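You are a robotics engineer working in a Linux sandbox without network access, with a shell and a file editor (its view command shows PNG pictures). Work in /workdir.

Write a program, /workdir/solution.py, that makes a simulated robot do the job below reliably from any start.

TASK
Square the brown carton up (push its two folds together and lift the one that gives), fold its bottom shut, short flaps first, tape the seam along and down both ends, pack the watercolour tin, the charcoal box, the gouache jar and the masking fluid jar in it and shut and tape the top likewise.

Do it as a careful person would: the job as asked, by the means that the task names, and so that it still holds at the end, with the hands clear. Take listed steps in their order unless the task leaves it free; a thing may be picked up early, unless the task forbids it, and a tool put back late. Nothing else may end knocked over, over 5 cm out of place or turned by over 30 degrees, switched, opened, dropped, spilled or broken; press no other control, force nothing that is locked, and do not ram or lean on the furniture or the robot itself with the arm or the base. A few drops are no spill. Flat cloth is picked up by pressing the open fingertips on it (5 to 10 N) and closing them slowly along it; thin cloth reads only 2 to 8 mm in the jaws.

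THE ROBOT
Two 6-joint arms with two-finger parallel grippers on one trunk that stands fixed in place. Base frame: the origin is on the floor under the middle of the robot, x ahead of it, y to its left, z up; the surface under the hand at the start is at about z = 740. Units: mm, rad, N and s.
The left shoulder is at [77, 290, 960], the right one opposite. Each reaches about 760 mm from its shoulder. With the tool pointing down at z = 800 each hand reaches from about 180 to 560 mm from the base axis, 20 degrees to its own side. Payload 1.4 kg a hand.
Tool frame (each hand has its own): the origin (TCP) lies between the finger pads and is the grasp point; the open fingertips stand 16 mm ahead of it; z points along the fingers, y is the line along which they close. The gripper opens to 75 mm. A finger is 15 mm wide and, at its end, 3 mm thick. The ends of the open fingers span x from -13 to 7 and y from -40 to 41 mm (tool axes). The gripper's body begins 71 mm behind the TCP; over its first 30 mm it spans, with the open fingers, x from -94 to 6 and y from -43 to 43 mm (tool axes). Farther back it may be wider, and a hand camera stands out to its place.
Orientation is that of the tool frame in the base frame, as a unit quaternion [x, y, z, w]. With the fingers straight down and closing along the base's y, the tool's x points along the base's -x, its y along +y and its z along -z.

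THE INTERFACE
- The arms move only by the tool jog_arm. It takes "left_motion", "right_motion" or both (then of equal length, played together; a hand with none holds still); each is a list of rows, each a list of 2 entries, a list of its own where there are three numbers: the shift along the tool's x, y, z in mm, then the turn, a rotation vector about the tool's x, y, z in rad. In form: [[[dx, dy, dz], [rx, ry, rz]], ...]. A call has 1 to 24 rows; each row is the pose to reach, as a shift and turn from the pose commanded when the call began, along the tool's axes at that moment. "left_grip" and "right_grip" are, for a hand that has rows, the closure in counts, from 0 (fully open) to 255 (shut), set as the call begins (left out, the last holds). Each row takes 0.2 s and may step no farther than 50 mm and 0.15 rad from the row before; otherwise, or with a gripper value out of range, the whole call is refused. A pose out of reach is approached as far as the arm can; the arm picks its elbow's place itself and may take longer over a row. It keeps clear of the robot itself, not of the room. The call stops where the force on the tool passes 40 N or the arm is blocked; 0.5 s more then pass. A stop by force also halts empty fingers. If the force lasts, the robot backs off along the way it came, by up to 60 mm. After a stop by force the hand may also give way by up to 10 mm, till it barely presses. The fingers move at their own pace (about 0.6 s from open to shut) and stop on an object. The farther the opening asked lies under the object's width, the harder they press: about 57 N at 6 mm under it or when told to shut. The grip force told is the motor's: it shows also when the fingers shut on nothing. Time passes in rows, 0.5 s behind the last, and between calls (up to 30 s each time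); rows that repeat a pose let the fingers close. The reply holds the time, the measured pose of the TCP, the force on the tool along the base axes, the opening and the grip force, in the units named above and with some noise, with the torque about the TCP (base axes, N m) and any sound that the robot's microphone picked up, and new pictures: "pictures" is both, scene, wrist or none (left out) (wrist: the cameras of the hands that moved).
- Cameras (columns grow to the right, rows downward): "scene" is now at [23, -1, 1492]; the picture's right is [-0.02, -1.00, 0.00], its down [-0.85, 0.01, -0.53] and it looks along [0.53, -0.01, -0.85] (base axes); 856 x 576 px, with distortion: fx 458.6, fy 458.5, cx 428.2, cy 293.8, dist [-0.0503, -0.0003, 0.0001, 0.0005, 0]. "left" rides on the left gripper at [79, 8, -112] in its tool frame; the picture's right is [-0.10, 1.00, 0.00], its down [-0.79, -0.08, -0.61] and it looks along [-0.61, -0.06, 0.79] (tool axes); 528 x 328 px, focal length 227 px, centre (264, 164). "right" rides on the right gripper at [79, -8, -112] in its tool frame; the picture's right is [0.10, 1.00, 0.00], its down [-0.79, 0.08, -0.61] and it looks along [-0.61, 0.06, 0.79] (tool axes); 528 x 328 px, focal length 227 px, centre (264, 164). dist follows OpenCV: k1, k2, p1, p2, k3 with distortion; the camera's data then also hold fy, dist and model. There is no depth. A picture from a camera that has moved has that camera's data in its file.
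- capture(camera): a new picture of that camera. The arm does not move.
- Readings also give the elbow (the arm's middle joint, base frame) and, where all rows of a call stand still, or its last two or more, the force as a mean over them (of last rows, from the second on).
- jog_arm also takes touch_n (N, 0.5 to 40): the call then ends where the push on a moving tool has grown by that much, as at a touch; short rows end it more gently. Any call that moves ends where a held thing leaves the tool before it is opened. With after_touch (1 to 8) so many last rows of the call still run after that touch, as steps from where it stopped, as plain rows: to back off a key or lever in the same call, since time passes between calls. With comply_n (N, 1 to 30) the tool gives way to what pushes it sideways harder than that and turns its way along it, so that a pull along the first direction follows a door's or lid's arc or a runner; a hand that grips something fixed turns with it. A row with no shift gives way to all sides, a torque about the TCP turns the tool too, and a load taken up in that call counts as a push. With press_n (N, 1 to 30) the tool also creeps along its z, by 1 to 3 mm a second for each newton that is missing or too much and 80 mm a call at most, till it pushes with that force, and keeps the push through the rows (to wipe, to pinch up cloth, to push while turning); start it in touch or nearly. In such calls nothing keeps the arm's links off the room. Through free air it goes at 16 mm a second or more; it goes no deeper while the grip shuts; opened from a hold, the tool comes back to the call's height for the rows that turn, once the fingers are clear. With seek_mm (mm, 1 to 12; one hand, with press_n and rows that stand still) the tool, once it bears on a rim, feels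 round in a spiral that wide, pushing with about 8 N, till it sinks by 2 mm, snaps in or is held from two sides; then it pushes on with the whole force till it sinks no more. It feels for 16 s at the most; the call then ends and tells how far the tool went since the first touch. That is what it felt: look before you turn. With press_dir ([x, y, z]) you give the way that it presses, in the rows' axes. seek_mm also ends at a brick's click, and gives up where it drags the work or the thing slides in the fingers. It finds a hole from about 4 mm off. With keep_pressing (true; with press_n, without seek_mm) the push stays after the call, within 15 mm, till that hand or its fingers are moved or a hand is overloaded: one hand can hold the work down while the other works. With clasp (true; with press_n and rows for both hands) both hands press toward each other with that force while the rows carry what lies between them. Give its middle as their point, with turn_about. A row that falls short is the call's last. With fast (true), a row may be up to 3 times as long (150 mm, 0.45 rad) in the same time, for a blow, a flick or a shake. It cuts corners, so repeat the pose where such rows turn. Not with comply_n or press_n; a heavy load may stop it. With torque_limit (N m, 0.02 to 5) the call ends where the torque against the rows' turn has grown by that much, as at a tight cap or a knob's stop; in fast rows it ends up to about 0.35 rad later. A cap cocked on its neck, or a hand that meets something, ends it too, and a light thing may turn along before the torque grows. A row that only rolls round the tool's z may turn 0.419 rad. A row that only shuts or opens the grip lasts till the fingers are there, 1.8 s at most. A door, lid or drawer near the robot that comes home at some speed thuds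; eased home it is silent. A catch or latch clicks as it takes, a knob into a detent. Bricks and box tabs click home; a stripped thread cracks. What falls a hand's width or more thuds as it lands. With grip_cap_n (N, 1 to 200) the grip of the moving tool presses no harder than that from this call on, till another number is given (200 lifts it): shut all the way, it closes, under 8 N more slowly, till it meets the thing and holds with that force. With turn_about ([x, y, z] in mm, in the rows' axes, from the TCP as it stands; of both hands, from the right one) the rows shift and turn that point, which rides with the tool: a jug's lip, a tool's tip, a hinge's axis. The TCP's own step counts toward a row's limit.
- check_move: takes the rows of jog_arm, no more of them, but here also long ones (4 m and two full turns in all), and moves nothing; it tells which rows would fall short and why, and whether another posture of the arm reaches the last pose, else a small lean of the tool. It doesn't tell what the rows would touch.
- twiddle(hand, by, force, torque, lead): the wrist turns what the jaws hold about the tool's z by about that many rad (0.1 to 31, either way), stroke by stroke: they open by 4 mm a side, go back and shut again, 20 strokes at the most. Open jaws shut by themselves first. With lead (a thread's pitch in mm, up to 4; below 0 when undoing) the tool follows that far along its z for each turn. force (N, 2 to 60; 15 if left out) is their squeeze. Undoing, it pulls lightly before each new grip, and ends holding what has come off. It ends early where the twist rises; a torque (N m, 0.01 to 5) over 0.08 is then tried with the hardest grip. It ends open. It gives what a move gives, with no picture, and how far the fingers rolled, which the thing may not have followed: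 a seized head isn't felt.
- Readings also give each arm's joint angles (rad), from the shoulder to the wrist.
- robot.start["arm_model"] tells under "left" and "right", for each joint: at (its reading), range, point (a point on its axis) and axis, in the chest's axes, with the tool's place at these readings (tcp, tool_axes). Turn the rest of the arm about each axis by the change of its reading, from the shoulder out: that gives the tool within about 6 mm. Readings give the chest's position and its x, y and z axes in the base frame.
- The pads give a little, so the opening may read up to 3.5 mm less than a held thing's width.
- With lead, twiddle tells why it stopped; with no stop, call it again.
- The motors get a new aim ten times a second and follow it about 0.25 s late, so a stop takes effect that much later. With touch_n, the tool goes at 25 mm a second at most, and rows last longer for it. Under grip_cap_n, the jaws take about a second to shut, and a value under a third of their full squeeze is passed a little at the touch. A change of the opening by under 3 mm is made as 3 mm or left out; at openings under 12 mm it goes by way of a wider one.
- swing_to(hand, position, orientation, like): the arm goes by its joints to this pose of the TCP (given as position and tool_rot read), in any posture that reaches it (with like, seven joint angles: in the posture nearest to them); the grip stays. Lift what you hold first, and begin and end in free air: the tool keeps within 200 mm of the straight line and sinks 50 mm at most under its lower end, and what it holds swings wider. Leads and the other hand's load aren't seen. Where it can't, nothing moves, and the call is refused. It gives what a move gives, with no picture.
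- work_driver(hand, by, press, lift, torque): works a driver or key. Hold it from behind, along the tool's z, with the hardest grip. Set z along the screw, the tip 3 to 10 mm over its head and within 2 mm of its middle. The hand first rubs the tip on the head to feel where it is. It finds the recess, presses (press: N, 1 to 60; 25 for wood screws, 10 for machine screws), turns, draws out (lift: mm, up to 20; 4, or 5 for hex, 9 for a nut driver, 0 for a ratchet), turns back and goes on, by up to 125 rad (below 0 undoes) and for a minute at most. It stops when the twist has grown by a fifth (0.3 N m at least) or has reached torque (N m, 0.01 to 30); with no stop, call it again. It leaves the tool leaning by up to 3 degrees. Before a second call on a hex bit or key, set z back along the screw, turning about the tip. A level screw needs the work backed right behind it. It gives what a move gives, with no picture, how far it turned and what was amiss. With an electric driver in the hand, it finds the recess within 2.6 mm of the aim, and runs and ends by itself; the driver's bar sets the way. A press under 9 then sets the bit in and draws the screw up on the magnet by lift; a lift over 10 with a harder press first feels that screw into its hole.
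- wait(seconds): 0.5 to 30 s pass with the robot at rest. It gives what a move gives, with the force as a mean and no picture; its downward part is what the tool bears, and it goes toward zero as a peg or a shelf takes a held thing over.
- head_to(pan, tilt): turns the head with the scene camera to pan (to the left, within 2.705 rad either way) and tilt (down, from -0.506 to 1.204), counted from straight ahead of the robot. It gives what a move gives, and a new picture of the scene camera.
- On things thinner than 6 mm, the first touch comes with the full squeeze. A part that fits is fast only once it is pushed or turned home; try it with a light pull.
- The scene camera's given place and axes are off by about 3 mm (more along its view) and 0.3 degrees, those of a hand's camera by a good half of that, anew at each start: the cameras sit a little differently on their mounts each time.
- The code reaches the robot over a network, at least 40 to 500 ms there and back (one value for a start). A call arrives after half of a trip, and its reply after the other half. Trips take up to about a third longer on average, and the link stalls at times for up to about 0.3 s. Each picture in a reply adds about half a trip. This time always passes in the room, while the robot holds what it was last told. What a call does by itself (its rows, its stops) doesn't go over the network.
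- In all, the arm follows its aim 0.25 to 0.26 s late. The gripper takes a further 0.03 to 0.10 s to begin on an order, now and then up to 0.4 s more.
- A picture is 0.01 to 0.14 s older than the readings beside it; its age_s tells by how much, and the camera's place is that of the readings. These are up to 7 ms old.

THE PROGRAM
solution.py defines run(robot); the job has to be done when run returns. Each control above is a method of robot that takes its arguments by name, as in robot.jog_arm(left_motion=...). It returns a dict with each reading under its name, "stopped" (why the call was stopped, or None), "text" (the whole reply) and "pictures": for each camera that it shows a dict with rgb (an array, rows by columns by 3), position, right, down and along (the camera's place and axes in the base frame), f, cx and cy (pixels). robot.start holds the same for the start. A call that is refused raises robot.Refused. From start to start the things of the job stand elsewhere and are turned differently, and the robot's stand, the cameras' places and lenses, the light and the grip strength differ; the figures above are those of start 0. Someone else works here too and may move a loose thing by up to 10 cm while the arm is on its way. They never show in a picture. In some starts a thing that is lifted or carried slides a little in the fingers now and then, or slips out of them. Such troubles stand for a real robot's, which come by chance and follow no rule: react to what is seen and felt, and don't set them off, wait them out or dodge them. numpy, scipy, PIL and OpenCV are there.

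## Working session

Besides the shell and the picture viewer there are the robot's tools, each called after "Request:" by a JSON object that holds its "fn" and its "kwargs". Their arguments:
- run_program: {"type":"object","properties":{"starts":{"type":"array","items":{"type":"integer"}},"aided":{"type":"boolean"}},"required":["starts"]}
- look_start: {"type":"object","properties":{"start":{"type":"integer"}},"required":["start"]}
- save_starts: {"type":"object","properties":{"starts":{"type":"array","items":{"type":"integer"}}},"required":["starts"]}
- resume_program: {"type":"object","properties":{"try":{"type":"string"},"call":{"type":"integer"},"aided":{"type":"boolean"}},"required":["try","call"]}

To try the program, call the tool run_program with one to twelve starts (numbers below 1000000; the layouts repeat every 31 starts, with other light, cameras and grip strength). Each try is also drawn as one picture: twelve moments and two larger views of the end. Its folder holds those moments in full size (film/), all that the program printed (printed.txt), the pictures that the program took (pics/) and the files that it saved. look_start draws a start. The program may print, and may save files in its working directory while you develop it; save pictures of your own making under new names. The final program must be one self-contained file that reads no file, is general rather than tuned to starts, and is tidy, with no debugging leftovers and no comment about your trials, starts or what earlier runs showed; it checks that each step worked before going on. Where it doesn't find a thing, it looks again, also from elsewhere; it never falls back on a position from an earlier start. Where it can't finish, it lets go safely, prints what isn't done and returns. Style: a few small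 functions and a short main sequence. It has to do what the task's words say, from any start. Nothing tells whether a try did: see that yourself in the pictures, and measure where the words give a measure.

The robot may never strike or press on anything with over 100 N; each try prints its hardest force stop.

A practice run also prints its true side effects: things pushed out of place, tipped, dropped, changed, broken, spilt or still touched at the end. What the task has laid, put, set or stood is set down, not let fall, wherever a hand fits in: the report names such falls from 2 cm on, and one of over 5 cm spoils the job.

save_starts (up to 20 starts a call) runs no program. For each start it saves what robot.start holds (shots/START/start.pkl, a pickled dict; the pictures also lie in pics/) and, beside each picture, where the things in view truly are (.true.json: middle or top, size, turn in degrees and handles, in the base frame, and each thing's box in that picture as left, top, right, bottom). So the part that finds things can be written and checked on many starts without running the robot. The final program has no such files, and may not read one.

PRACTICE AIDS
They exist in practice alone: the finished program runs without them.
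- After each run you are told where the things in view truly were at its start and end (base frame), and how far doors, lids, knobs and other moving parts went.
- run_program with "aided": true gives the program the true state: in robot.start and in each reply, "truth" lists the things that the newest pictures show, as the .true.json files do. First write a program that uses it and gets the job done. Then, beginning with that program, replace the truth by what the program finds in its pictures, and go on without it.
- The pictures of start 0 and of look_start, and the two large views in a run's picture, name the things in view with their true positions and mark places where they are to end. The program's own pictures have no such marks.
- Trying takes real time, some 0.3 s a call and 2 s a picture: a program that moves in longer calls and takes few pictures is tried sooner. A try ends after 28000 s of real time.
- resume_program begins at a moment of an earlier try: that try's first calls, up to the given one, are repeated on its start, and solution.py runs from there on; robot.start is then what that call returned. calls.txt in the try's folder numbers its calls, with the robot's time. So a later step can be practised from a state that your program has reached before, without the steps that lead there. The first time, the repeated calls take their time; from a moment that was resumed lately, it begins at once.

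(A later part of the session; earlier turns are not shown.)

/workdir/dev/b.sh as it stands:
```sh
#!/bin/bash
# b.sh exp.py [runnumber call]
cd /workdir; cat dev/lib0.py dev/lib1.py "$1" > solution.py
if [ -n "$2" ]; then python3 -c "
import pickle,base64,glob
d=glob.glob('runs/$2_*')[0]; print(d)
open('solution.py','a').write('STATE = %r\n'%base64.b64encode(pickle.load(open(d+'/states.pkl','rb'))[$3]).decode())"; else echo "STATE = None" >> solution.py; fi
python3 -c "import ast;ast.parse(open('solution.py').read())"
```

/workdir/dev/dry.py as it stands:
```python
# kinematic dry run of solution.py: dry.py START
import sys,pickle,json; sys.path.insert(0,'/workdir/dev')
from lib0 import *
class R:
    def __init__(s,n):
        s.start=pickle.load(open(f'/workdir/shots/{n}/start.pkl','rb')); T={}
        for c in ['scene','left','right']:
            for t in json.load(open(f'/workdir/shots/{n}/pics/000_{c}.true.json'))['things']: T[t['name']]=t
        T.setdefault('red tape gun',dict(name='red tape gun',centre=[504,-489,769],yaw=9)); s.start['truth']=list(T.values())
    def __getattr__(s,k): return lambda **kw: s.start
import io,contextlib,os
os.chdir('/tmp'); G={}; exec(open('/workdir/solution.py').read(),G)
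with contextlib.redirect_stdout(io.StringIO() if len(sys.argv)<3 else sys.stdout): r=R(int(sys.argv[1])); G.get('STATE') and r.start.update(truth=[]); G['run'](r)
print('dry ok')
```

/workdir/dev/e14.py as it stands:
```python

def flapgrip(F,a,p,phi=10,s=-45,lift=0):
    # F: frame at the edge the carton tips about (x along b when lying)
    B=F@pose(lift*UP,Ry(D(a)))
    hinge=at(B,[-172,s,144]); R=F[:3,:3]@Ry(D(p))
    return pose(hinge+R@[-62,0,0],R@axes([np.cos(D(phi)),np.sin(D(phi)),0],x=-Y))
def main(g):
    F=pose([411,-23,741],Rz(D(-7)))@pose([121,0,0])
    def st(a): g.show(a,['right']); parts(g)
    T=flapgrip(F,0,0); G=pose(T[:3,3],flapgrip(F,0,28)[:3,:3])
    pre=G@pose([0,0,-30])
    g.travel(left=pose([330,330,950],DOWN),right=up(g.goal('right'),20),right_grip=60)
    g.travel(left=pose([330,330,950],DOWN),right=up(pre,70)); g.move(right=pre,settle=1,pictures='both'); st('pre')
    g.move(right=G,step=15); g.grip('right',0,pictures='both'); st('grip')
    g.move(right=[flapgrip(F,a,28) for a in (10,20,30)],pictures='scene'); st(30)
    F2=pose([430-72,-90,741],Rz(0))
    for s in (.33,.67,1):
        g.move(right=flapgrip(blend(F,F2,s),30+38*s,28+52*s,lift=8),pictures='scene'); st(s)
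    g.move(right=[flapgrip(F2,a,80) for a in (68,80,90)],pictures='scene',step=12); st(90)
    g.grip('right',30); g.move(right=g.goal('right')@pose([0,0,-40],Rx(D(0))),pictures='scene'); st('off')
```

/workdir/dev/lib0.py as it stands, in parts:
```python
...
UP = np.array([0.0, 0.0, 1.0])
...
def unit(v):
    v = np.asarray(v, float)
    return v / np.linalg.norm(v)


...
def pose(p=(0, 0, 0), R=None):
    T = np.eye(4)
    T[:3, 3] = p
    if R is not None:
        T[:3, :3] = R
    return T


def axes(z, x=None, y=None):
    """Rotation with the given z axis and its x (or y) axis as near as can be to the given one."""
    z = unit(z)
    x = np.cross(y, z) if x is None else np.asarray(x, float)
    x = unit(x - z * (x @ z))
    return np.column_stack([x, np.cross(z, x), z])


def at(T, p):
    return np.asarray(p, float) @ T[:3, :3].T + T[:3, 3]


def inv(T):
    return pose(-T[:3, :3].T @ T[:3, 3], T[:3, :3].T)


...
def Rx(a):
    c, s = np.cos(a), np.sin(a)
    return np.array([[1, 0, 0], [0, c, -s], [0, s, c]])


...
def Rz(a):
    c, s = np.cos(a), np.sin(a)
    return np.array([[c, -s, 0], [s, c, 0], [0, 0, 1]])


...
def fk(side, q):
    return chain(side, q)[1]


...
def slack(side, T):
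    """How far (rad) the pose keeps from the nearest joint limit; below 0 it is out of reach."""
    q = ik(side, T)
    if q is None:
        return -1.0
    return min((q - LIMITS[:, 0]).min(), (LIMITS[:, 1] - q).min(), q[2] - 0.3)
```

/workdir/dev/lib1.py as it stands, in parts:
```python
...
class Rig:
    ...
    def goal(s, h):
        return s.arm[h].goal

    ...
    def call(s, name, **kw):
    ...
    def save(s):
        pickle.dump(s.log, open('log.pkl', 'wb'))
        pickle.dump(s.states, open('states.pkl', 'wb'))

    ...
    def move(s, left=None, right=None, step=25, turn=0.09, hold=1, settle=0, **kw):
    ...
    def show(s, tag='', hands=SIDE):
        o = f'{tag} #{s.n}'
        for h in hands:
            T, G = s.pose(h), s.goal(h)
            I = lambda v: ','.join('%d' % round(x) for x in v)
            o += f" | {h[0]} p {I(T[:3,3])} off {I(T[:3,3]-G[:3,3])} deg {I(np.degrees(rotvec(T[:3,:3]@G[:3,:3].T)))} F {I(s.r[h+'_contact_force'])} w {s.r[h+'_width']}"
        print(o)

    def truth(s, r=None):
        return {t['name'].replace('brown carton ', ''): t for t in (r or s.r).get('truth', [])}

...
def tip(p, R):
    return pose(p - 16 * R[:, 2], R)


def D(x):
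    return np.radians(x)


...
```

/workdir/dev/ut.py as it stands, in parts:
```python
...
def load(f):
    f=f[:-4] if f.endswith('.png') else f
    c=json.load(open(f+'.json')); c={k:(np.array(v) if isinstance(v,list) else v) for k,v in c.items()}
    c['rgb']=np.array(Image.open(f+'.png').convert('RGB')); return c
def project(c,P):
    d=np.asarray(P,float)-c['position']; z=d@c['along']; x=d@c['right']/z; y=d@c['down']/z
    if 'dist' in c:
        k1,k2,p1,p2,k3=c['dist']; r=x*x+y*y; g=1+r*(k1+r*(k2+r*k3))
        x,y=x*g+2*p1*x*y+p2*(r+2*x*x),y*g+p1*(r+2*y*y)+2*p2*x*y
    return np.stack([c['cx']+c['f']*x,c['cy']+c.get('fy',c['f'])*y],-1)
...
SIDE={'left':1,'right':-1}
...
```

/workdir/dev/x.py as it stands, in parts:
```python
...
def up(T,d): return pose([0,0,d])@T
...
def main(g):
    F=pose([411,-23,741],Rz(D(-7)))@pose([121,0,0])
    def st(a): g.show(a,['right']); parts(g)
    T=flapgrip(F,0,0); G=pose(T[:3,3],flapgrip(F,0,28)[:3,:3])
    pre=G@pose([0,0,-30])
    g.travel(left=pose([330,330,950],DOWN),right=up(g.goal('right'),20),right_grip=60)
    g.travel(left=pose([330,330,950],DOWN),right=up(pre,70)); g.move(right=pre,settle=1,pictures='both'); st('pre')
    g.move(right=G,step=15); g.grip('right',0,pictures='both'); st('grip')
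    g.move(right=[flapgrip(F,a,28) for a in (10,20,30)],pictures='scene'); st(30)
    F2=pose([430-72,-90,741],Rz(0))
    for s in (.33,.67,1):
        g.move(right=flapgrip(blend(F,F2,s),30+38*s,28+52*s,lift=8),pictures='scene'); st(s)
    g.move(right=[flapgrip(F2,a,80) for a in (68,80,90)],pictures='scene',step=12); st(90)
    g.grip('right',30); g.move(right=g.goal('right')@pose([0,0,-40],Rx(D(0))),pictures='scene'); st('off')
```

```bash
cd /workdir/dev; cat > ov.py <<'E'
from ut import *
import lib0
CAL1 = {'left': ([17, -5, 15, 15, 26, 2], [13, 1, 0]), 'right': ([11, 18, -16, 14, 29, 46], [4, -1, 0])}
def calcam(c,h,r):
    q=np.delete(r[h+'_joint angles'],2); s=SIDE[h]
    C0=pose(c['position'],np.c_[c['right'],c['down'],c['along']])
    C=pose(CAL1[h][1])@fk(s,q+np.array(CAL1[h][0])*1e-3)@inv(fk(s,q))@C0
    d=dict(c); d['position']=C[:3,3]; d['right'],d['down'],d['along']=C[:3,:3].T; return d
def draw(c,segs,sc=2):
    im=Image.fromarray(c['rgb']); im=im.resize((im.size[0]*sc,im.size[1]*sc),Image.LANCZOS); d=ImageDraw.Draw(im)
    for p,q in segs:
        P=np.linspace(p,q,12); P=P[(P-c['position'])@c['along']>20]
        if len(P)>1: d.line([tuple(u) for u in project(c,P)*sc],fill='cyan')
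    return im
def tube(B,sh=90):
    S=np.radians(sh); cs=[np.array([0,y,0.]) for y in (-101,101)]; u=np.array([0,-np.cos(S),np.sin(S)])*143
    cs=[cs[0],cs[1],cs[1]+u,cs[0]+u]; X=np.array([1,0,0.]); o=[]
    for i in range(4):
        o.append((cs[i]-121*X,cs[i]+121*X))
        for x in (-121,-51,51,121): o.append((cs[i]+x*X,cs[i-1]+x*X))
    return [(at(B,p),at(B,q)) for p,q in o]
if __name__=='__main__':
    L=pickle.load(open('../runs/034_start1/log.pkl','rb'))
    r=[e[2] for e in L if e[1].get('pictures')=='both'][0]
    c=calcam(load('../runs/034_start1/pics/102_right'),'right',r)
    draw(c,tube(pose([402,-31,745],Rz(np.radians(-18))@Rx(np.radians(3))),83)).save('a.png')
E
rm -f *.png; python3 ov.py
```

```text
(no output)
```

View /workdir/dev/a.png

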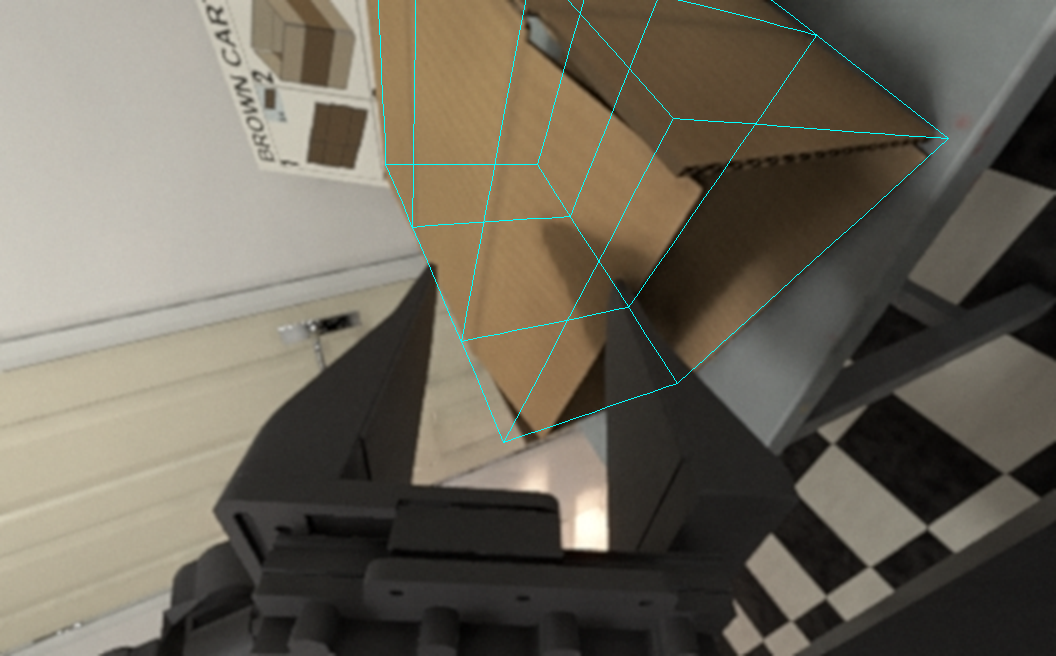

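```bash
cd /workdir/dev; tail -n +72 ../runs/034_start1/calls.txt | head -6; python3 -c "
from ut import *
L=pickle.load(open('../runs/034_start1/log.pkl','rb'))
for i in (1,2,3):
    T0=L[i-1][3]['right']
    for s,r in L[i][1]['right_motion'][::2]:
        T=T0@pose(s,Rotation.from_rotvec(r).as_matrix())
        print(i,at(T,[0,28,16]).round(),at(T,[0,-28,16]).round(),at(T,[90,-8,-120]).round(),at(T,[-94,0,-75]).round())
"
```

```text
72 118.1 s jog_arm
73 120.9 s jog_arm
74 126.2 s jog_arm
75 127.8 s jog_arm
76 129.1 s jog_arm
77 130.8 s jog_arm
1 [384. -88. 966.] [ 387. -127.  926.] [ 287. -208. 1029.] [ 473. -173. 1018.]
1 [365. -74. 940.] [ 376. -118.  908.] [ 275. -194. 1012.] [ 457. -140. 1013.]
1 [349. -66. 920.] [ 368. -112.  896.] [ 265. -187.  999.] [ 438. -111. 1010.]
1 [335. -61. 904.] [ 362. -108.  887.] [ 255. -181.  989.] [ 417.  -84. 1007.]
1 [323. -59. 890.] [ 356. -103.  883.] [ 247. -176.  982.] [ 394.  -59. 1004.]
1 [314. -58. 884.] [352. -99. 886.] [ 239. -173.  979.] [ 370.  -38. 1003.]
1 [306. -58. 881.] [348. -94. 892.] [ 232. -170.  980.] [ 344.  -19. 1003.]
1 [300. -58. 881.] [343. -88. 902.] [ 224. -167.  983.] [ 317.   -3. 1002.]
1 [291. -58. 892.] [332. -78. 925.] [ 210. -163.  994.] [ 276.   14. 1004.]
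1 [280. -57. 912.] [315. -67. 954.] [ 192. -160. 1010.] [ 234.   25. 1008.]
1 [264. -57. 939.] [291. -58. 988.] [ 167. -159. 1028.] [ 192.   28. 1013.]
2 [264. -58. 906.] [291. -58. 955.] [ 168. -157. 1000.] [192.  29. 977.]
2 [264. -60. 860.] [291. -59. 909.] [ 167. -158.  954.] [192.  28. 931.]
3 [258. -54. 850.] [287. -56. 898.] [ 167. -158.  944.] [189.  30. 928.]
```

```bash
cd /workdir/dev
sed -i "s/g.travel(left=pose(\[330,330,950\],DOWN),right=up(pre,70)); g.move/g.move(right=up(pre,90),step=40,turn=.14); g.move/" e14.py; cat g0.py e14.py > x.py; ./b.sh dev/x.py 016 72;  python3 dry.py 1 v | grep -E "ERR|ok|Err"
```

```text
runs/016_start1
dry ok
```

Request:
{"fn": "resume_program", "kwargs": {"try": "016_start1", "call": 72, "aided": true}}

```text
start 1: the program ran to its end; ended at 148 s after 13 calls; force stops 0; side effects: none; picture: runs/035_start1/film.png
truly, at the start (base frame, mm): brown carton middle [402.0, -53.0, 742.0], turned -97.0 degrees; watercolour tin middle [436.0, 133.0, 751.0], turned 90.0 degrees; brown carton inside top [358.0, -48.0, 813.0], turned -97.0 degrees; charcoal box middle [624.0, 222.0, 753.0], turned 26.0 degrees; gouache jar middle [421.0, 218.0, 761.0], turned 131.0 degrees; masking fluid jar middle [577.0, 105.0, 761.0], turned -72.0 degrees; brown carton back bottom flap middle [300.0, -182.0, 751.0], turned to 0.0 degrees (shut 90.0, open 0.0); brown carton front bottom flap middle [317.0, -43.0, 742.0], turned to 0.0 degrees (shut 90.0, open 0.0); brown carton left bottom flap middle [324.0, -14.0, 748.0], turned to 0.0 degrees (shut 90.0, open 0.0); brown carton back wall middle [386.0, -192.0, 751.0], turned to 178.0 degrees (shut 90.0, open 0.0); brown carton left wall middle [406.0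, -23.0, 748.0], turned to 2.0 degrees (shut 90.0, open 0.0); brown carton left top flap middle [488.0, -33.0, 748.0], turned to 0.0 degrees (shut 90.0, open 0.0); brown carton back top flap middle [472.0, -202.0, 751.0], turned to 0.0 degrees (shut 90.0, open 0.0); brown carton front top flap middle [488.0, -63.0, 742.0], turned to 0.0 degrees (shut 90.0, open 0.0)
truly, at the end (base frame, mm): brown carton middle [346.0, -73.0, 861.0], turned -90.0 degrees; watercolour tin middle [437.0, 135.0, 751.0], turned 90.0 degrees; brown carton inside top [417.0, -73.0, 906.0], turned -90.0 degrees; charcoal box middle [624.0, 222.0, 753.0], turned 26.0 degrees; gouache jar middle [421.0, 218.0, 761.0], turned 131.0 degrees; masking fluid jar middle [577.0, 105.0, 761.0], turned -72.0 degrees; brown carton back bottom flap middle [486.0, -99.0, 948.0], turned to 0.8 degrees (shut 90.0, open 0.0); brown carton right bottom flap middle [416.0, -187.0, 944.0], turned to -0.0 degrees (shut 90.0, open 0.0); brown carton back wall middle [487.0, -99.0, 861.0], turned to 100.6 degrees (shut 90.0, open 0.0); brown carton front bottom flap middle [346.0, -73.0, 948.0], turned to 0.1 degrees (shut 90.0, open 0.0); brown carton right wall middle [416.0, -187.0, 861.0], turned to 79.4 degrees (shut 90.0, open 0.0); brown carton left bottom flap middle [417.0, 16.0, 944.0], turned to 0.0 degrees (shut 90.0, open 0.0); brown carton left wall middle [417.0, 16.0, 861.0], turned to 79.4 degrees (shut 90.0, open 0.0); brown carton back top flap middle [487.0, -99.0, 775.0], turned to -0.0 degrees (shut 90.0, open 0.0); brown carton right top flap middle [416.0, -187.0, 779.0], turned to -0.0 degrees (shut 90.0, open 0.0); brown carton front top flap middle [346.0, -73.0, 775.0], turned to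 0.2 degrees (shut 90.0, open 0.0)
truly, parts that move: brown carton back bottom flap turns from 90 (shut) to 0 (open) degrees: 0 at the start, -19.6 to 9 on the way, 0.8 at the end; brown carton front bottom flap turns from 90 (shut) to 0 (open) degrees: 0 at the start, 0 to 0.2 on the way, 0.1 at the end; brown carton left bottom flap turns from 90 (shut) to 0 (open) degrees: 0 at the start, 0 to 0 on the way, 0 at the end; brown carton back wall turns from 90 (shut) to 0 (open) degrees: 178 at the start, 94.8 to 178 on the way, 100.6 at the end; brown carton left wall turns from 90 (shut) to 0 (open) degrees: 2 at the start, 2 to 85.2 on the way, 79.4 at the end; brown carton left top flap turns from 90 (shut) to 0 (open) degrees: 0 at the start, 0 to 1.1 on the way, 1.1 at the end; brown carton back top flap turns from 90 (shut) to 0 (open) degrees: 0 at the start, -0.2 to 0 on the way, -0 at the end; brown carton front top flap turns from 90 (shut) to 0 (open) degrees: 0 at the start, 0 to 1.4 on the way, 0.2 at the end
pre #76 | r p 269,-52,904 off 2,4,6 deg 2,0,0 F 0,1,-2 w 57.4
     b_f:0 btf:0 bw:94(409,-34,885) f_f:0 l_f:0 ltf:1 lw:85(423,73,814) r_f:0 rtf:0 rw:85(397,-129,813) front [[411.0, -23.0, 742.0], -97.0, 0]
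grip #78 | r p 300,-64,901 off 7,-10,16 deg -1,-5,-3 F -1,-2,4 w 3.0
     b_f:-19 btf:0 bw:102(414,-48,882) f_f:0 l_f:0 ltf:1 lw:77(435,66,813) r_f:0 rtf:0 rw:77(398,-134,812) front [[419.0, -20.0, 742.0], -100.0, 0]
30 #79 | r p 394,-71,973 off -1,-5,-8 deg -1,1,0 F -1,-1,0 w 2.6
     b_f:-5 btf:0 bw:102(496,-48,923) f_f:0 ftf:1 l_f:0 lw:77(483,70,857) r_f:0 rtf:0 rw:77(459,-133,860) front [[446.0, -15.0, 793.0], -97.0, 23]
0.33 #80 | r p 395,-97,1011 off -2,-4,-4 deg -1,1,0 F 0,0,-2 w 2.6
     b_f:-5 btf:0 bw:102(477,-68,933) f_f:0 ftf:1 l_f:0 lw:77(441,51,878) r_f:0 rtf:0 rw:77(425,-152,880) front [[389.0, -33.0, 824.0], -94.0, 40]
0.67 #81 | r p 404,-120,1021 off -2,-2,-6 deg -1,1,0 F -1,0,-2 w 2.6
     b_f:-5 btf:0 bw:102(455,-86,923) f_f:0 ftf:1 l_f:0 lw:77(401,32,884) r_f:0 rtf:0 rw:77(393,-171,886) front [[338.0, -53.0, 847.0], -92.0, 57]
1 #82 | r p 416,-137,1019 off 0,-2,-5 deg 0,1,0 F -3,-2,-3 w 2.6
     b_f:-6 btf:0 bw:102(435,-102,908) f_f:0 ftf:1 l_f:0 lw:77(368,15,888) r_f:0 rtf:0 rw:77(368,-189,889) front [[300.0, -72.0, 869.0], -90.0, 74]
90 #83 | r p 486,-137,973 off -6,-2,-1 deg 0,1,0 F -4,-1,-2 w 2.6
     b_f:9 btf:0 bw:100(490,-99,861) f_f:0 ftf:0 l_f:0 lw:79(420,16,862) r_f:0 rtf:0 rw:79(419,-188,861) front [[349.0, -73.0, 861.0], -90.0, 90]
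off #85 | r p 484,-141,1011 off -1,1,-1 deg 0,0,0 F -2,-1,-2 w 29.6
     b_f:0 btf:0 bw:100(487,-99,861) f_f:0 ftf:0 l_f:0 lw:79(417,16,861) r_f:0 rtf:0 rw:79(416,-187,861) front [[346.0, -73.0, 861.0], -90.0, 90]
```

```bash
cd /workdir/dev
cat >> g0.py <<'E'

def flaps(g):
    T=g.truth()
    print('    ',' '.join(''.join(w[0] if w != 'bottom' else '_' for w in k.split())+':%d'%t['now'] for k, t in sorted(T.items()) if 'now' in t and (abs(t['now'])>3 or 'bottom' in k) and k not in ('back wall','right wall')), [T.get('inside',{}).get(k) for k in ('top','yaw')],T.get('brown carton',{}).get('tilt'),[g.r[k] for k in g.r if 'sound' in k or 'hear' in k])
def lean(fw,lf,x=None,y=None):
    z=unit([np.tan(D(fw)),np.tan(D(lf)),-1])
    return axes(z,y=y) if y is not None else axes(z,x=-X if x is None else x)
E
cat > e15.py <<'E'

def main(g):
    K=pose([417,-86,908])
    def P(an,r=55,o=6,tl=25):
        c,s=np.cos(D(an)),np.sin(D(an))
        return {h:K@tip(np.array([-5,sd*(101-r*s+o*c),r*c+o*s]),lean(15,-sd*tl)) for h,sd in SIDE.items()}
    g.move(right=up(g.goal('right'),15),right_grip=255)
    a=P(0,55,25,35)
    g.move(left=pose([-40,60,25])@a['left'],right=pose([0,-30,35])@a['right'],left_grip=255,step=40,turn=.14)
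    g.move(**a,settle=1,pictures='both'); g.show('near'); flaps(g)
    for an,tl in ((15,32),(30,30),(60,25),(90,25)):
        g.move(**P(an,tl=tl),step=12,pictures='scene'); g.show(an); flaps(g)
    g.move(**P(60),step=12); g.move(**P(30),step=12,pictures='scene'); flaps(g)
    for an,tl in ((60,25),(90,25),(110,22),(125,20),(140,18)):
        g.move(**P(an,tl=tl,o=2),step=12,pictures='scene'); g.show(an); flaps(g)
    g.move(**P(90),step=12); g.move(**P(40,70,20,30),step=20,pictures='scene'); flaps(g)
E
cat g0.py e15.py > x.py; ./b.sh dev/x.py 035 85;  python3 dry.py 1 v | grep -E "ERR|ok|Err"
```

```text
runs/035_start1
dry ok
```

Request:
{"fn": "resume_program", "kwargs": {"try": "035_start1", "call": 85, "aided": true}}

```text
start 1: the program ran to its end; ended at 180 s after 17 calls; force stops 0; side effects: none; picture: runs/036_start1/film.png
truly, at the start (base frame, mm): brown carton middle [402.0, -53.0, 742.0], turned -97.0 degrees; watercolour tin middle [436.0, 133.0, 751.0], turned 90.0 degrees; brown carton inside top [358.0, -48.0, 813.0], turned -97.0 degrees; charcoal box middle [624.0, 222.0, 753.0], turned 26.0 degrees; gouache jar middle [421.0, 218.0, 761.0], turned 131.0 degrees; masking fluid jar middle [577.0, 105.0, 761.0], turned -72.0 degrees; brown carton back bottom flap middle [300.0, -182.0, 751.0], turned to 0.0 degrees (shut 90.0, open 0.0); brown carton front bottom flap middle [317.0, -43.0, 742.0], turned to 0.0 degrees (shut 90.0, open 0.0); brown carton left bottom flap middle [324.0, -14.0, 748.0], turned to 0.0 degrees (shut 90.0, open 0.0); brown carton back wall middle [386.0, -192.0, 751.0], turned to 178.0 degrees (shut 90.0, open 0.0); brown carton left wall middle [406.0, -23.0, 748.0], turned to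 2.0 degrees (shut 90.0, open 0.0); brown carton left top flap middle [488.0, -33.0, 748.0], turned to 0.0 degrees (shut 90.0, open 0.0); brown carton back top flap middle [472.0, -202.0, 751.0], turned to 0.0 degrees (shut 90.0, open 0.0); brown carton front top flap middle [488.0, -63.0, 742.0], turned to 0.0 degrees (shut 90.0, open 0.0)
truly, at the end (base frame, mm): brown carton middle [347.0, -85.0, 861.0], turned -91.0 degrees; watercolour tin middle [437.0, 135.0, 751.0], turned 90.0 degrees; brown carton inside top [419.0, -85.0, 906.0], turned -91.0 degrees; charcoal box middle [624.0, 222.0, 753.0], turned 26.0 degrees; gouache jar middle [421.0, 218.0, 761.0], turned 131.0 degrees; masking fluid jar middle [577.0, 105.0, 761.0], turned -72.0 degrees; brown carton left bottom flap middle [418.0, -19.0, 923.0], turned to 66.0 degrees (shut 90.0, open 0.0); brown carton right bottom flap middle [419.0, -158.0, 922.0], turned to 66.8 degrees (shut 90.0, open 0.0); brown carton front bottom flap middle [346.0, -85.0, 948.0], turned to -1.5 degrees (shut 90.0, open 0.0); brown carton back bottom flap middle [491.0, -93.0, 948.0], turned to -1.6 degrees (shut 90.0, open 0.0); brown carton left wall middle [420.0, 13.0, 861.0], turned to 87.2 degrees (shut 90.0, open 0.0); brown carton right wall middle [418.0, -190.0, 861.0], turned to 87.2 degrees (shut 90.0, open 0.0); brown carton back wall middle [490.0, -93.0, 861.0], turned to 92.8 degrees (shut 90.0, open 0.0); brown carton left top flap middle [420.0, 13.0, 779.0], turned to 1.0 degrees (shut 90.0, open 0.0); brown carton right top flap middle [417.0, -191.0, 779.0], turned to -0.0 degrees (shut 90.0, open 0.0); brown carton front top flap middle [347.0, -85.0, 775.0], turned to 0.8 degrees (shut 90.0,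 open 0.0)
truly, parts that move: brown carton back bottom flap turns from 90 (shut) to 0 (open) degrees: 0 at the start, -19.6 to 9 on the way, -1.6 at the end; brown carton front bottom flap turns from 90 (shut) to 0 (open) degrees: 0 at the start, -4.8 to 0.2 on the way, -1.5 at the end; brown carton left bottom flap turns from 90 (shut) to 0 (open) degrees: 0 at the start, 0 to 122.9 on the way, 66 at the end; brown carton back wall turns from 90 (shut) to 0 (open) degrees: 178 at the start, 92.7 to 178 on the way, 92.8 at the end; brown carton left wall turns from 90 (shut) to 0 (open) degrees: 2 at the start, 2 to 87.3 on the way, 87.2 at the end; brown carton left top flap turns from 90 (shut) to 0 (open) degrees: 0 at the start, 0 to 1.1 on the way, 1 at the end; brown carton back top flap turns from 90 (shut) to 0 (open) degrees: 0 at the start, -0.2 to 0 on the way, -0 at the end; brown carton front top flap turns from 90 (shut) to 0 (open) degrees: 0 at the start, -1.4 to 0.8 on the way, 0.8 at the end
near #89 | l p 411,49,978 off 2,0,2 deg 0,0,0 F -1,1,-1 w 0.0 | r p 407,-222,976 off -1,-1,0 deg 0,0,0 F 0,1,-1 w 0.0
     b_f:0 f_f:0 l_f:0 lw:79 r_f:0 [[417.0, -73.0, 906.0], -90.0] 90 []
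15 #90 | l p 411,20,975 off 2,5,-1 deg 0,0,0 F -3,3,-1 w 0.0 | r p 408,-191,977 off -1,-4,1 deg -1,0,-1 F 1,-2,1 w 0.0
     b_f:0 f_f:0 l_f:6 lw:79 r_f:7 [[418.0, -76.0, 906.0], -90.0] 90 []
30 #91 | l p 410,11,972 off 2,11,0 deg 1,0,1 F -2,5,1 w 0.0 | r p 409,-184,973 off 1,-12,1 deg -2,0,-1 F 1,-4,2 w 0.0
     b_f:0 f_f:0 l_f:13 lw:79 r_f:13 [[418.0, -76.0, 906.0], -90.0] 90 []
60 #92 | l p 412,-7,961 off 4,16,6 deg 2,-1,1 F -2,7,4 w 0.0 | r p 411,-163,960 off 3,-14,5 deg -2,-1,-1 F 0,-6,5 w 0.0
     b_f:-5 f_f:-4 l_f:36 lw:79 r_f:38 [[419.0, -76.0, 906.0], -90.0] 90 []
90 #93 | l p 420,-24,938 off 12,10,10 deg 0,-2,1 F 2,4,6 w 0.0 | r p 411,-147,936 off 3,-9,8 deg -1,-1,-1 F -1,-5,6 w 0.0
     b_f:-2 f_f:-1 l_f:71 lw:86 r_f:74 [[423.0, -84.0, 906.0], -92.0] 90 []
     b_f:-1 f_f:-1 l_f:35 lw:85 r_f:37 [[418.0, -83.0, 906.0], -90.0] 90 []
60 #96 | l p 406,-21,954 off -2,4,2 deg 0,0,0 F -1,3,2 w 0.0 | r p 407,-151,952 off -1,-4,1 deg 0,0,0 F 0,-2,3 w 0.0
     b_f:-2 f_f:-2 l_f:54 lw:85 r_f:55 [[418.0, -84.0, 906.0], -90.0] 90 []
90 #97 | l p 410,-31,932 off 2,3,8 deg 0,0,0 F -1,3,4 w 0.0 | r p 407,-141,928 off -1,-2,4 deg 0,0,0 F -1,-3,5 w 0.0
     b_f:-1 f_f:-1 l_f:82 lw:87 r_f:84 [[420.0, -85.0, 906.0], -91.0] 90 []
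110 #98 | l p 411,-33,915 off 2,-1,9 deg -1,-1,0 F 0,1,4 w 0.0 | r p 408,-140,911 off 0,1,6 deg 1,0,0 F 0,-1,4 w 0.0
     b_f:-1 f_f:-1 l_f:102 lw:87 r_f:103 [[420.0, -85.0, 906.0], -91.0] 90 []
125 #99 | l p 411,-34,903 off 3,-8,10 deg -2,-1,0 F 0,1,3 w 0.0 | r p 410,-139,898 off 2,7,5 deg 2,-1,0 F 0,0,4 w 0.0
     b_f:-1 f_f:-1 l_f:113 lw:87 r_f:114 [[420.0, -85.0, 906.0], -91.0] 90 []
140 #100 | l p 413,-28,895 off 5,-11,13 deg -3,-1,0 F 0,-2,4 w 0.0 | r p 411,-145,890 off 3,10,8 deg 3,-1,1 F 0,1,3 w 0.0
     b_f:-1 f_f:-1 l_f:122 lw:87 r_f:124 [[420.0, -85.0, 906.0], -91.0] 90 []
     b_f:-1 f_f:-1 l_f:66 lw:87 r_f:66 [[419.0, -85.0, 906.0], -91.0] 90 []
```

```bash
cd /workdir/dev; cat > s7.py <<'E'
from lib0 import *
D=np.radians; X,Y=np.eye(3)[:2]
def lean(fw,lf,x=None,y=None):
    z=unit([np.tan(D(fw)),np.tan(D(lf)),-1])
    return axes(z,y=y) if y is not None else axes(z,x=-X if x is None else x)
def tip(p, R): return pose(p - 16 * R[:, 2], R)
for side in (1,-1):
  for nm,x in (('camnear',-X),('camleft',Y),('camright',-Y)):
    for fw,lf in ((0,30),(10,30),(0,45),(15,45),(25,35)):
        R=lean(fw,-side*lf,x=x)
        print(side,nm,fw,lf,' '.join('%5.2f'%slack(side,tip(np.array(p,float),R)) for p in [(335,-86,965),(510,-86,965),(420,-86,912),(420,-10,912),(420,-86,842),(420,-10,842),(450,-30,912)]))
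E
python3 s7.py
```

```text
1 camnear 0 30  0.56 -1.00  0.48  0.56  0.74  0.80  0.42
1 camnear 10 30  0.73 -1.00  0.74  0.80  0.98  1.04  0.71
1 camnear 0 45  0.95 -1.00  0.90  0.83  0.90  0.83  0.77
1 camnear 15 45  1.10  0.41  1.05  0.96  1.05  0.96  0.97
1 camnear 25 35  1.07  0.53  1.16  1.20  1.18  1.11  1.14
1 camleft 0 30  0.53 -1.00  0.50  0.60  0.76  0.85  0.48
1 camleft 10 30  0.71 -1.00  0.75  0.83  1.00  1.08  0.75
1 camleft 0 45  0.93 -1.00  0.92  0.88  0.95  0.88  0.83
1 camleft 15 45  1.14  0.62  1.14  1.04  1.14  1.04  1.04
1 camleft 25 35  1.04  0.65  1.16  1.14  1.24  1.05  1.13
1 camright 0 30 -0.33 -1.00 -0.20 -0.04 -0.20 -0.04 -0.05
1 camright 10 30 -0.32 -0.09 -0.19 -0.04 -0.19 -0.04 -0.05
1 camright 0 45 -0.37 -0.13 -0.24 -0.04 -0.24 -0.04 -0.06
1 camright 15 45 -0.30 -0.08 -0.18 -0.01 -0.18 -0.01 -0.03
1 camright 25 35 -0.27 -0.04 -0.14 -0.00 -0.14 -0.00 -0.01
-1 camnear 0 30  0.50 -1.00  0.53  0.56  0.77  0.80  0.46
-1 camnear 10 30  0.68  0.28  0.77  0.80  1.02  1.04  0.73
-1 camnear 0 45  0.67  0.08  0.70  0.82  0.77  0.82  0.71
-1 camnear 15 45  0.87  0.62  0.84  0.93  0.84  0.93  0.90
-1 camnear 25 35  0.93  0.80  1.09  1.20  0.95  1.07  1.15
-1 camleft 0 30  0.15  0.23  0.22  0.01  0.22  0.01  0.09
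-1 camleft 10 30  0.13  0.27  0.21  0.01  0.21  0.01  0.09
-1 camleft 0 45  0.22  0.32  0.28  0.02  0.28  0.02  0.11
-1 camleft 15 45  0.21  0.32  0.28  0.04  0.28  0.04  0.12
-1 camleft 25 35  0.15  0.29  0.23  0.04  0.23  0.04  0.12
-1 camright 0 30  0.52 -0.02  0.58  0.60  0.84  0.85  0.52
-1 camright 10 30  0.70  0.41  0.82  0.84  0.98  1.09  0.78
-1 camright 0 45  0.69  0.28  0.76  0.86  0.80  0.86  0.78
-1 camright 15 45  0.90  0.74  0.91  1.02  0.91  1.02  0.97
-1 camright 25 35  0.87  0.87  0.96  1.11  0.81  0.99  1.03
```

```bash
cd /workdir/dev; cat > e16.py <<'E'

def main(g):
    K=pose([419,-88,908])
    def S(i,z,tl=18): return {h:K@tip(np.array([-5,sd*(101-i),z]),lean(15,-sd*tl)) for h,sd in SIDE.items()}
    def push(F):
        for h in SIDE: g.arm[h].push=(-F*UP,np.array([0,0,14.]))
    push(4); g.move(**S(36,-45),step=10,pictures='scene'); g.show('deep'); flaps(g)
    push(7); g.move(**S(33,-50),step=10,pictures='scene'); g.show('deep'); flaps(g)
    g.call('wait',seconds=5); g.call('capture',camera='scene'); flaps(g)
    push(0); g.move(**S(45,-10),step=15); g.move(**S(50,50,25),step=15,pictures='both'); flaps(g)
    def P(an,r=55,o=6):
        c,s=np.cos(D(an)),np.sin(D(an))
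        return {h:K@tip(np.array([-sd*(71-r*s+o*c),0,4+r*c+o*s]),lean(15,-sd*40,x=sd*Y)) for h,sd in SIDE.items()}
    a=P(0,55,22)
    g.move(**{h:T for h,T in S(30,95,35).items()},step=30)
    g.move(**{h:pose([0,SIDE[h]*20,38])@T for h,T in a.items()},step=40,turn=.14)
    g.move(**a,settle=1,pictures='both'); g.show('near'); flaps(g)
    for an in (15,30,45,60,75,90,100):
        g.move(**P(an),step=12,pictures='scene'); g.show(an); flaps(g)
E
cat g0.py e16.py > x.py; ./b.sh dev/x.py 036 99;  python3 dry.py 1 v | grep -E "ERR|ok|Err"
```

```text
runs/036_start1
dry ok
```

Request:
{"fn": "resume_program", "kwargs": {"try": "036_start1", "call": 99, "aided": true}}

```text
start 1: the program ran to its end; ended at 207 s after 17 calls; force stops 0; side effects: kit carton back bottom is still touched; kit carton front bottom is still touched; picture: runs/037_start1/film.png
truly, at the start (base frame, mm): brown carton middle [402.0, -53.0, 742.0], turned -97.0 degrees; watercolour tin middle [436.0, 133.0, 751.0], turned 90.0 degrees; brown carton inside top [358.0, -48.0, 813.0], turned -97.0 degrees; charcoal box middle [624.0, 222.0, 753.0], turned 26.0 degrees; gouache jar middle [421.0, 218.0, 761.0], turned 131.0 degrees; masking fluid jar middle [577.0, 105.0, 761.0], turned -72.0 degrees; brown carton back bottom flap middle [300.0, -182.0, 751.0], turned to 0.0 degrees (shut 90.0, open 0.0); brown carton front bottom flap middle [317.0, -43.0, 742.0], turned to 0.0 degrees (shut 90.0, open 0.0); brown carton left bottom flap middle [324.0, -14.0, 748.0], turned to 0.0 degrees (shut 90.0, open 0.0); brown carton back wall middle [386.0, -192.0, 751.0], turned to 178.0 degrees (shut 90.0, open 0.0); brown carton left wall middle [406.0, -23.0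, 748.0], turned to 2.0 degrees (shut 90.0, open 0.0); brown carton left top flap middle [488.0, -33.0, 748.0], turned to 0.0 degrees (shut 90.0, open 0.0); brown carton back top flap middle [472.0, -202.0, 751.0], turned to 0.0 degrees (shut 90.0, open 0.0); brown carton front top flap middle [488.0, -63.0, 742.0], turned to 0.0 degrees (shut 90.0, open 0.0)
truly, at the end (base frame, mm): brown carton middle [371.0, -88.0, 861.0], turned -92.0 degrees; watercolour tin middle [437.0, 135.0, 751.0], turned 90.0 degrees; brown carton inside top [444.0, -90.0, 905.0], turned -92.0 degrees; charcoal box middle [624.0, 222.0, 753.0], turned 26.0 degrees; gouache jar middle [421.0, 218.0, 761.0], turned 131.0 degrees; brown carton front bottom flap middle [379.0, -88.0, 947.0], turned to 10.9 degrees (shut 90.0, open 0.0); brown carton back bottom flap middle [490.0, -97.0, 935.0], turned to 45.8 degrees (shut 90.0, open 0.0); brown carton right bottom flap middle [442.0, -159.0, 909.0], turned to 88.1 degrees (shut 90.0, open 0.0); brown carton left bottom flap middle [445.0, -26.0, 910.0], turned to 85.7 degrees (shut 90.0, open 0.0); brown carton back wall middle [515.0, -97.0, 860.0], turned to 92.0 degrees (shut 90.0, open 0.0); brown carton right wall middle [440.0, -194.0, 861.0], turned to 88.0 degrees (shut 90.0, open 0.0); brown carton left wall middle [447.0, 9.0, 861.0], turned to 88.0 degrees (shut 90.0, open 0.0); brown carton front top flap middle [369.0, -88.0, 775.0], turned to -2.2 degrees (shut 90.0, open 0.0); brown carton back top flap middle [505.0, -97.0, 774.0], turned to 13.5 degrees (shut 90.0, open 0.0); brown carton left top flap middle [446.0, 9.0, 778.0], turned to 1.0 degrees (shut 90.0, open 0.0); carton leaflet middle [750.0, -93.0, 873.0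], turned -99.0 degrees
truly, parts that move: brown carton back bottom flap turns from 90 (shut) to 0 (open) degrees: 0 at the start, -5.4 to 45.8 on the way, 45.8 at the end; brown carton front bottom flap turns from 90 (shut) to 0 (open) degrees: 0 at the start, -4.8 to 11.9 on the way, 10.9 at the end; brown carton left bottom flap turns from 90 (shut) to 0 (open) degrees: 0 at the start, 0 to 144.9 on the way, 85.7 at the end; brown carton back wall turns from 90 (shut) to 0 (open) degrees: 178 at the start, 92 to 178 on the way, 92 at the end; brown carton left wall turns from 90 (shut) to 0 (open) degrees: 2 at the start, 2 to 88 on the way, 88 at the end; brown carton left top flap turns from 90 (shut) to 0 (open) degrees: 0 at the start, 0 to 1.1 on the way, 1 at the end; brown carton back top flap turns from 90 (shut) to 0 (open) degrees: 0 at the start, 0 to 13.5 on the way, 13.5 at the end; brown carton front top flap turns from 90 (shut) to 0 (open) degrees: 0 at the start, -2.5 to 1.2 on the way, -2.2 at the end
deep #100 | l p 408,-20,871 off -2,-2,-7 deg 0,1,0 F 0,-2,3 w 0.0 | r p 406,-155,872 off -4,3,-5 deg 1,1,0 F 0,1,3 w 0.0
     b_f:-1 f_f:-1 l_f:144 lw:87 r_f:142 [[418.0, -86.0, 906.0], -90.0] 90 []
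deep #101 | l p 408,-22,869 off -2,-7,-4 deg -1,1,0 F 1,-4,9 w 0.0 | r p 406,-156,870 off -4,5,-3 deg 1,1,0 F -1,3,10 w 0.0
     b_f:-1 f_f:-1 l_f:143 lw:87 r_f:143 [[418.0, -86.0, 906.0], -90.0] 90 []
     b_f:-1 f_f:-1 l_f:143 lw:87 r_f:142 [[418.0, -86.0, 906.0], -90.0] 90 []
     b_f:-1 f_f:-1 l_f:91 lw:87 r_f:92 [[420.0, -86.0, 906.0], -90.0] 90 []
near #109 | l p 323,-78,980 off 1,0,1 deg 0,0,0 F 1,0,-1 w 0.0 | r p 509,-97,979 off 0,1,0 deg 0,0,0 F 1,0,-1 w 0.0
     b_f:0 f_f:-1 l_f:91 lw:87 r_f:92 [[419.0, -86.0, 906.0], -90.0] 90 []
15 #110 | l p 344,-81,979 off -9,-3,0 deg 0,1,-1 F -4,2,0 w 0.0 | r p 489,-100,982 off 10,-1,3 deg 0,-3,0 F 4,1,1 w 0.0
     b_f:6 f_f:3 l_f:88 lw:87 r_f:88 [[414.0, -87.0, 906.0], -91.0] 90 []
30 #111 | l p 349,-82,974 off -19,-4,0 deg 0,3,-2 F -6,3,1 w 0.0 | r p 483,-101,981 off 18,-3,7 deg 0,-5,-1 F 5,-1,1 w 0.0
     b_f:11 f_f:7 l_f:87 lw:87 r_f:87 [[415.0, -88.0, 906.0], -92.0] 90 []
45 #112 | l p 354,-86,969 off -25,-8,2 deg -1,4,-3 F -8,3,1 w 0.0 | r p 480,-101,980 off 28,-3,13 deg 0,-7,-1 F 6,0,1 w 0.0
     b_f:15 f_f:11 l_f:87 lw:87 r_f:87 [[418.0, -89.0, 906.0], -92.0] 90 []
60 #113 | l p 356,-88,961 off -34,-10,4 deg -1,6,-4 F -8,2,3 w 0.0 | r p 474,-102,977 off 31,-3,20 deg 0,-9,-1 F 7,0,3 w 0.0
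     b_f:23 f_f:11 l_f:86 lw:87 r_f:87 [[420.0, -89.0, 906.0], -93.0] 90 []
75 #114 | l p 364,-90,952 off -32,-12,8 deg -2,5,-4 F -7,1,5 w 0.0 | r p 468,-100,969 off 32,-2,25 deg 1,-9,-1 F 6,-1,2 w 0.0
     b_f:37 btf:4 f_f:11 l_f:85 lw:87 r_f:87 [[430.0, -90.0, 906.0], -92.0] 90 []
90 #115 | l p 369,-91,940 off -31,-14,10 deg -2,4,-5 F -8,2,5 w 0.0 | r p 473,-100,963 off 42,-2,33 deg 2,-12,-2 F 6,-1,4 w 0.0
     b_f:41 btf:9 f_f:11 l_f:85 lw:88 r_f:87 [[438.0, -90.0, 906.0], -92.0] 90 []
100 #116 | l p 373,-91,934 off -27,-13,13 deg -2,3,-5 F -7,2,6 w 0.0 | r p 477,-99,957 off 45,-1,37 deg 2,-12,-2 F 4,-3,5 w 0.0
     b_f:45 btf:13 f_f:10 l_f:85 lw:88 r_f:88 [[444.0, -90.0, 905.0], -92.0] 91 []
```

```bash
cd /workdir/dev
cat > e17.py <<'E'

def main(g):
    K=pose([419,-88,908])
    def P(an,r=56,o=6):
        c,s=np.cos(D(an)),np.sin(D(an))
        return {h:K@tip(np.array([-sd*(71-r*s+o*c),0,4+r*c+o*s]),lean(15,-sd*40,x=sd*Y)) for h,sd in SIDE.items()}
    F={h:np.zeros(3) for h in SIDE}
    for an,f in ((0,0),(8,4),(18,5.5),(30,6),(42,6),(55,6),(68,6),(80,6),(90,6),(92,6)):
        for h,sd in SIDE.items():
            g.arm[h].push=(f*np.array([sd*np.cos(D(an)),0,-np.sin(D(an))])+F[h],np.array([0,0,14.]))
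        g.move(**P(an),step=12,pictures='scene'); g.show(an); flaps(g)
        for h in SIDE: F[h]+=0.15*(g.goal(h)[:3,3]-g.pose(h)[:3,3])
    print(F)
E
cat g0.py e17.py > x.py; ./b.sh dev/x.py 037 109;  python3 dry.py 1 v | grep -E "ERR|ok|Err"
```

```text
runs/037_start1
dry ok
```

Request:
{"fn": "resume_program", "kwargs": {"try": "037_start1", "call": 109, "aided": true}}

```text
start 1: the program ran to its end; ended at 211 s after 10 calls; force stops 0; side effects: kit carton back bottom is still touched; kit carton front bottom is still touched; picture: runs/038_start1/film.png
truly, at the start (base frame, mm): brown carton middle [402.0, -53.0, 742.0], turned -97.0 degrees; watercolour tin middle [436.0, 133.0, 751.0], turned 90.0 degrees; brown carton inside top [358.0, -48.0, 813.0], turned -97.0 degrees; charcoal box middle [624.0, 222.0, 753.0], turned 26.0 degrees; gouache jar middle [421.0, 218.0, 761.0], turned 131.0 degrees; masking fluid jar middle [577.0, 105.0, 761.0], turned -72.0 degrees; brown carton back bottom flap middle [300.0, -182.0, 751.0], turned to 0.0 degrees (shut 90.0, open 0.0); brown carton front bottom flap middle [317.0, -43.0, 742.0], turned to 0.0 degrees (shut 90.0, open 0.0); brown carton left bottom flap middle [324.0, -14.0, 748.0], turned to 0.0 degrees (shut 90.0, open 0.0); brown carton back wall middle [386.0, -192.0, 751.0], turned to 178.0 degrees (shut 90.0, open 0.0); brown carton left wall middle [406.0, -23.0, 748.0], turned to 2.0 degrees (shut 90.0, open 0.0); brown carton left top flap middle [488.0, -33.0, 748.0], turned to 0.0 degrees (shut 90.0, open 0.0); brown carton back top flap middle [472.0, -202.0, 751.0], turned to 0.0 degrees (shut 90.0, open 0.0); brown carton front top flap middle [488.0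, -63.0, 742.0], turned to 0.0 degrees (shut 90.0, open 0.0)
truly, at the end (base frame, mm): brown carton middle [355.0, -82.0, 861.0], turned -93.0 degrees; watercolour tin middle [437.0, 135.0, 751.0], turned 90.0 degrees; brown carton inside top [426.0, -85.0, 906.0], turned -93.0 degrees; gouache jar middle [421.0, 218.0, 761.0], turned 131.0 degrees; brown carton front bottom flap middle [389.0, -84.0, 920.0], turned to 77.0 degrees (shut 90.0, open 0.0); brown carton back bottom flap middle [462.0, -93.0, 916.0], turned to 83.4 degrees (shut 90.0, open 0.0); brown carton right bottom flap middle [425.0, -154.0, 908.0], turned to 89.5 degrees (shut 90.0, open 0.0); brown carton left bottom flap middle [428.0, -22.0, 908.0], turned to 89.3 degrees (shut 90.0, open 0.0); brown carton back wall middle [498.0, -94.0, 861.0], turned to 92.4 degrees (shut 90.0, open 0.0); brown carton right wall middle [422.0, -190.0, 861.0], turned to 87.6 degrees (shut 90.0, open 0.0); brown carton left wall middle [431.0, 14.0, 861.0], turned to 87.6 degrees (shut 90.0, open 0.0); brown carton front top flap middle [350.0, -82.0, 775.0], turned to -7.1 degrees (shut 90.0, open 0.0); brown carton back top flap middle [493.0, -94.0, 775.0], turned to 8.3 degrees (shut 90.0, open 0.0); brown carton left top flap middle [431.0, 13.0, 779.0], turned to 1.0 degrees (shut 90.0, open 0.0); carton leaflet middle [750.0, -93.0, 873.0], turned -99.0 degrees; red tape gun middle [504.0, -489.0, 769.0], turned 9.0 degrees
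truly, parts that move: brown carton back bottom flap turns from 90 (shut) to 0 (open) degrees: 0 at the start, -1.6 to 83.4 on the way, 83.4 at the end; brown carton front bottom flap turns from 90 (shut) to 0 (open) degrees: 0 at the start, -1.5 to 77 on the way, 77 at the end; brown carton left bottom flap turns from 90 (shut) to 0 (open) degrees: 0 at the start, 0 to 144.9 on the way, 89.3 at the end; brown carton back wall turns from 90 (shut) to 0 (open) degrees: 178 at the start, 92.4 to 178 on the way, 92.4 at the end; brown carton left wall turns from 90 (shut) to 0 (open) degrees: 2 at the start, 2 to 87.6 on the way, 87.6 at the end; brown carton left top flap turns from 90 (shut) to 0 (open) degrees: 0 at the start, 0 to 1.1 on the way, 1 at the end; brown carton back top flap turns from 90 (shut) to 0 (open) degrees: 0 at the start, 0 to 8.3 on the way, 8.3 at the end; brown carton front top flap turns from 90 (shut) to 0 (open) degrees: 0 at the start, -7.1 to 1.2 on the way, -7.1 at the end
0 #110 | l p 339,-81,982 off 0,-3,2 deg -1,0,0 F -2,2,0 w 0.0 | r p 495,-99,982 off 3,0,2 deg 0,-1,0 F 3,0,2 w 0.0
     b_f:1 f_f:1 l_f:87 lw:87 r_f:87 [[414.0, -86.0, 906.0], -91.0] 90 []
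8 #111 | l p 350,-76,981 off 3,2,1 deg 0,-1,1 F -5,2,0 w 0.0 | r p 482,-98,979 off -3,0,-1 deg 0,0,0 F 6,0,2 w 0.0
     b_f:11 f_f:8 l_f:87 lw:87 r_f:87 [[415.0, -84.0, 906.0], -92.0] 90 []
18 #112 | l p 356,-77,980 off -1,1,1 deg 0,0,0 F -6,2,2 w 0.0 | r p 471,-97,976 off -4,1,-3 deg 0,1,0 F 7,0,2 w 0.0
     b_f:20 f_f:13 l_f:87 lw:87 r_f:87 [[415.0, -84.0, 906.0], -92.0] 90 []
30 #113 | l p 366,-77,977 off -1,1,2 deg 0,0,0 F -7,2,4 w 0.0 | r p 464,-97,973 off 0,1,-3 deg 0,0,0 F 7,1,3 w 0.0
     b_f:27 f_f:24 l_f:87 lw:87 r_f:87 [[417.0, -85.0, 906.0], -92.0] 90 []
42 #114 | l p 379,-78,968 off 1,0,-2 deg 0,0,0 F -6,1,3 w 0.0 | r p 460,-97,971 off 6,1,1 deg 0,-1,0 F 7,0,3 w 0.0
     b_f:29 f_f:41 l_f:88 lw:87 r_f:87 [[416.0, -85.0, 906.0], -92.0] 90 []
55 #115 | l p 373,-79,959 off -14,-1,-2 deg 1,2,-2 F -11,6,5 w 0.0 | r p 460,-101,966 off 16,-3,5 deg 0,-4,-1 F 11,0,4 w 0.0
     b_f:33 f_f:41 l_f:88 lw:87 r_f:88 [[417.0, -85.0, 906.0], -93.0] 90 []
68 #116 | l p 370,-78,950 off -24,0,-1 deg 1,3,-3 F -12,3,11 w 0.0 | r p 459,-104,957 off 22,-6,7 deg 0,-5,-2 F 12,-2,6 w 0.0
     b_f:38 f_f:45 l_f:88 lw:87 r_f:88 [[417.0, -85.0, 906.0], -93.0] 90 []
80 #117 | l p 367,-77,940 off -32,1,0 deg 2,4,-4 F -16,5,11 w 0.0 | r p 455,-104,947 off 23,-6,7 deg 1,-4,-3 F 16,-3,5 w 0.0
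     b_f:54 btf:4 f_f:49 l_f:88 lw:87 r_f:88 [[421.0, -85.0, 906.0], -93.0] 90 []
90 #118 | l p 371,-76,936 off -30,1,6 deg 2,3,-5 F -22,8,13 w 0.0 | r p 451,-105,939 off 20,-7,9 deg 1,-3,-4 F 19,-7,11 w 0.0
     b_f:63 btf:5 f_f:58 ftf:-4 l_f:88 lw:87 r_f:88 [[423.0, -85.0, 906.0], -93.0] 90 []
92 #119 | l p 377,-76,931 off -24,2,3 deg 2,0,-7 F -26,9,11 w 0.0 | r p 442,-109,927 off 11,-11,-1 deg 1,2,-8 F 22,-7,12 w 0.0
     b_f:82 btf:8 f_f:75 ftf:-7 l_f:89 lw:87 r_f:89 [[426.0, -85.0, 906.0], -93.0] 90 []
{'left': array([18.4, -0.6, -1.4]), 'right': array([-13.9,   4.6,  -3.4])}
```

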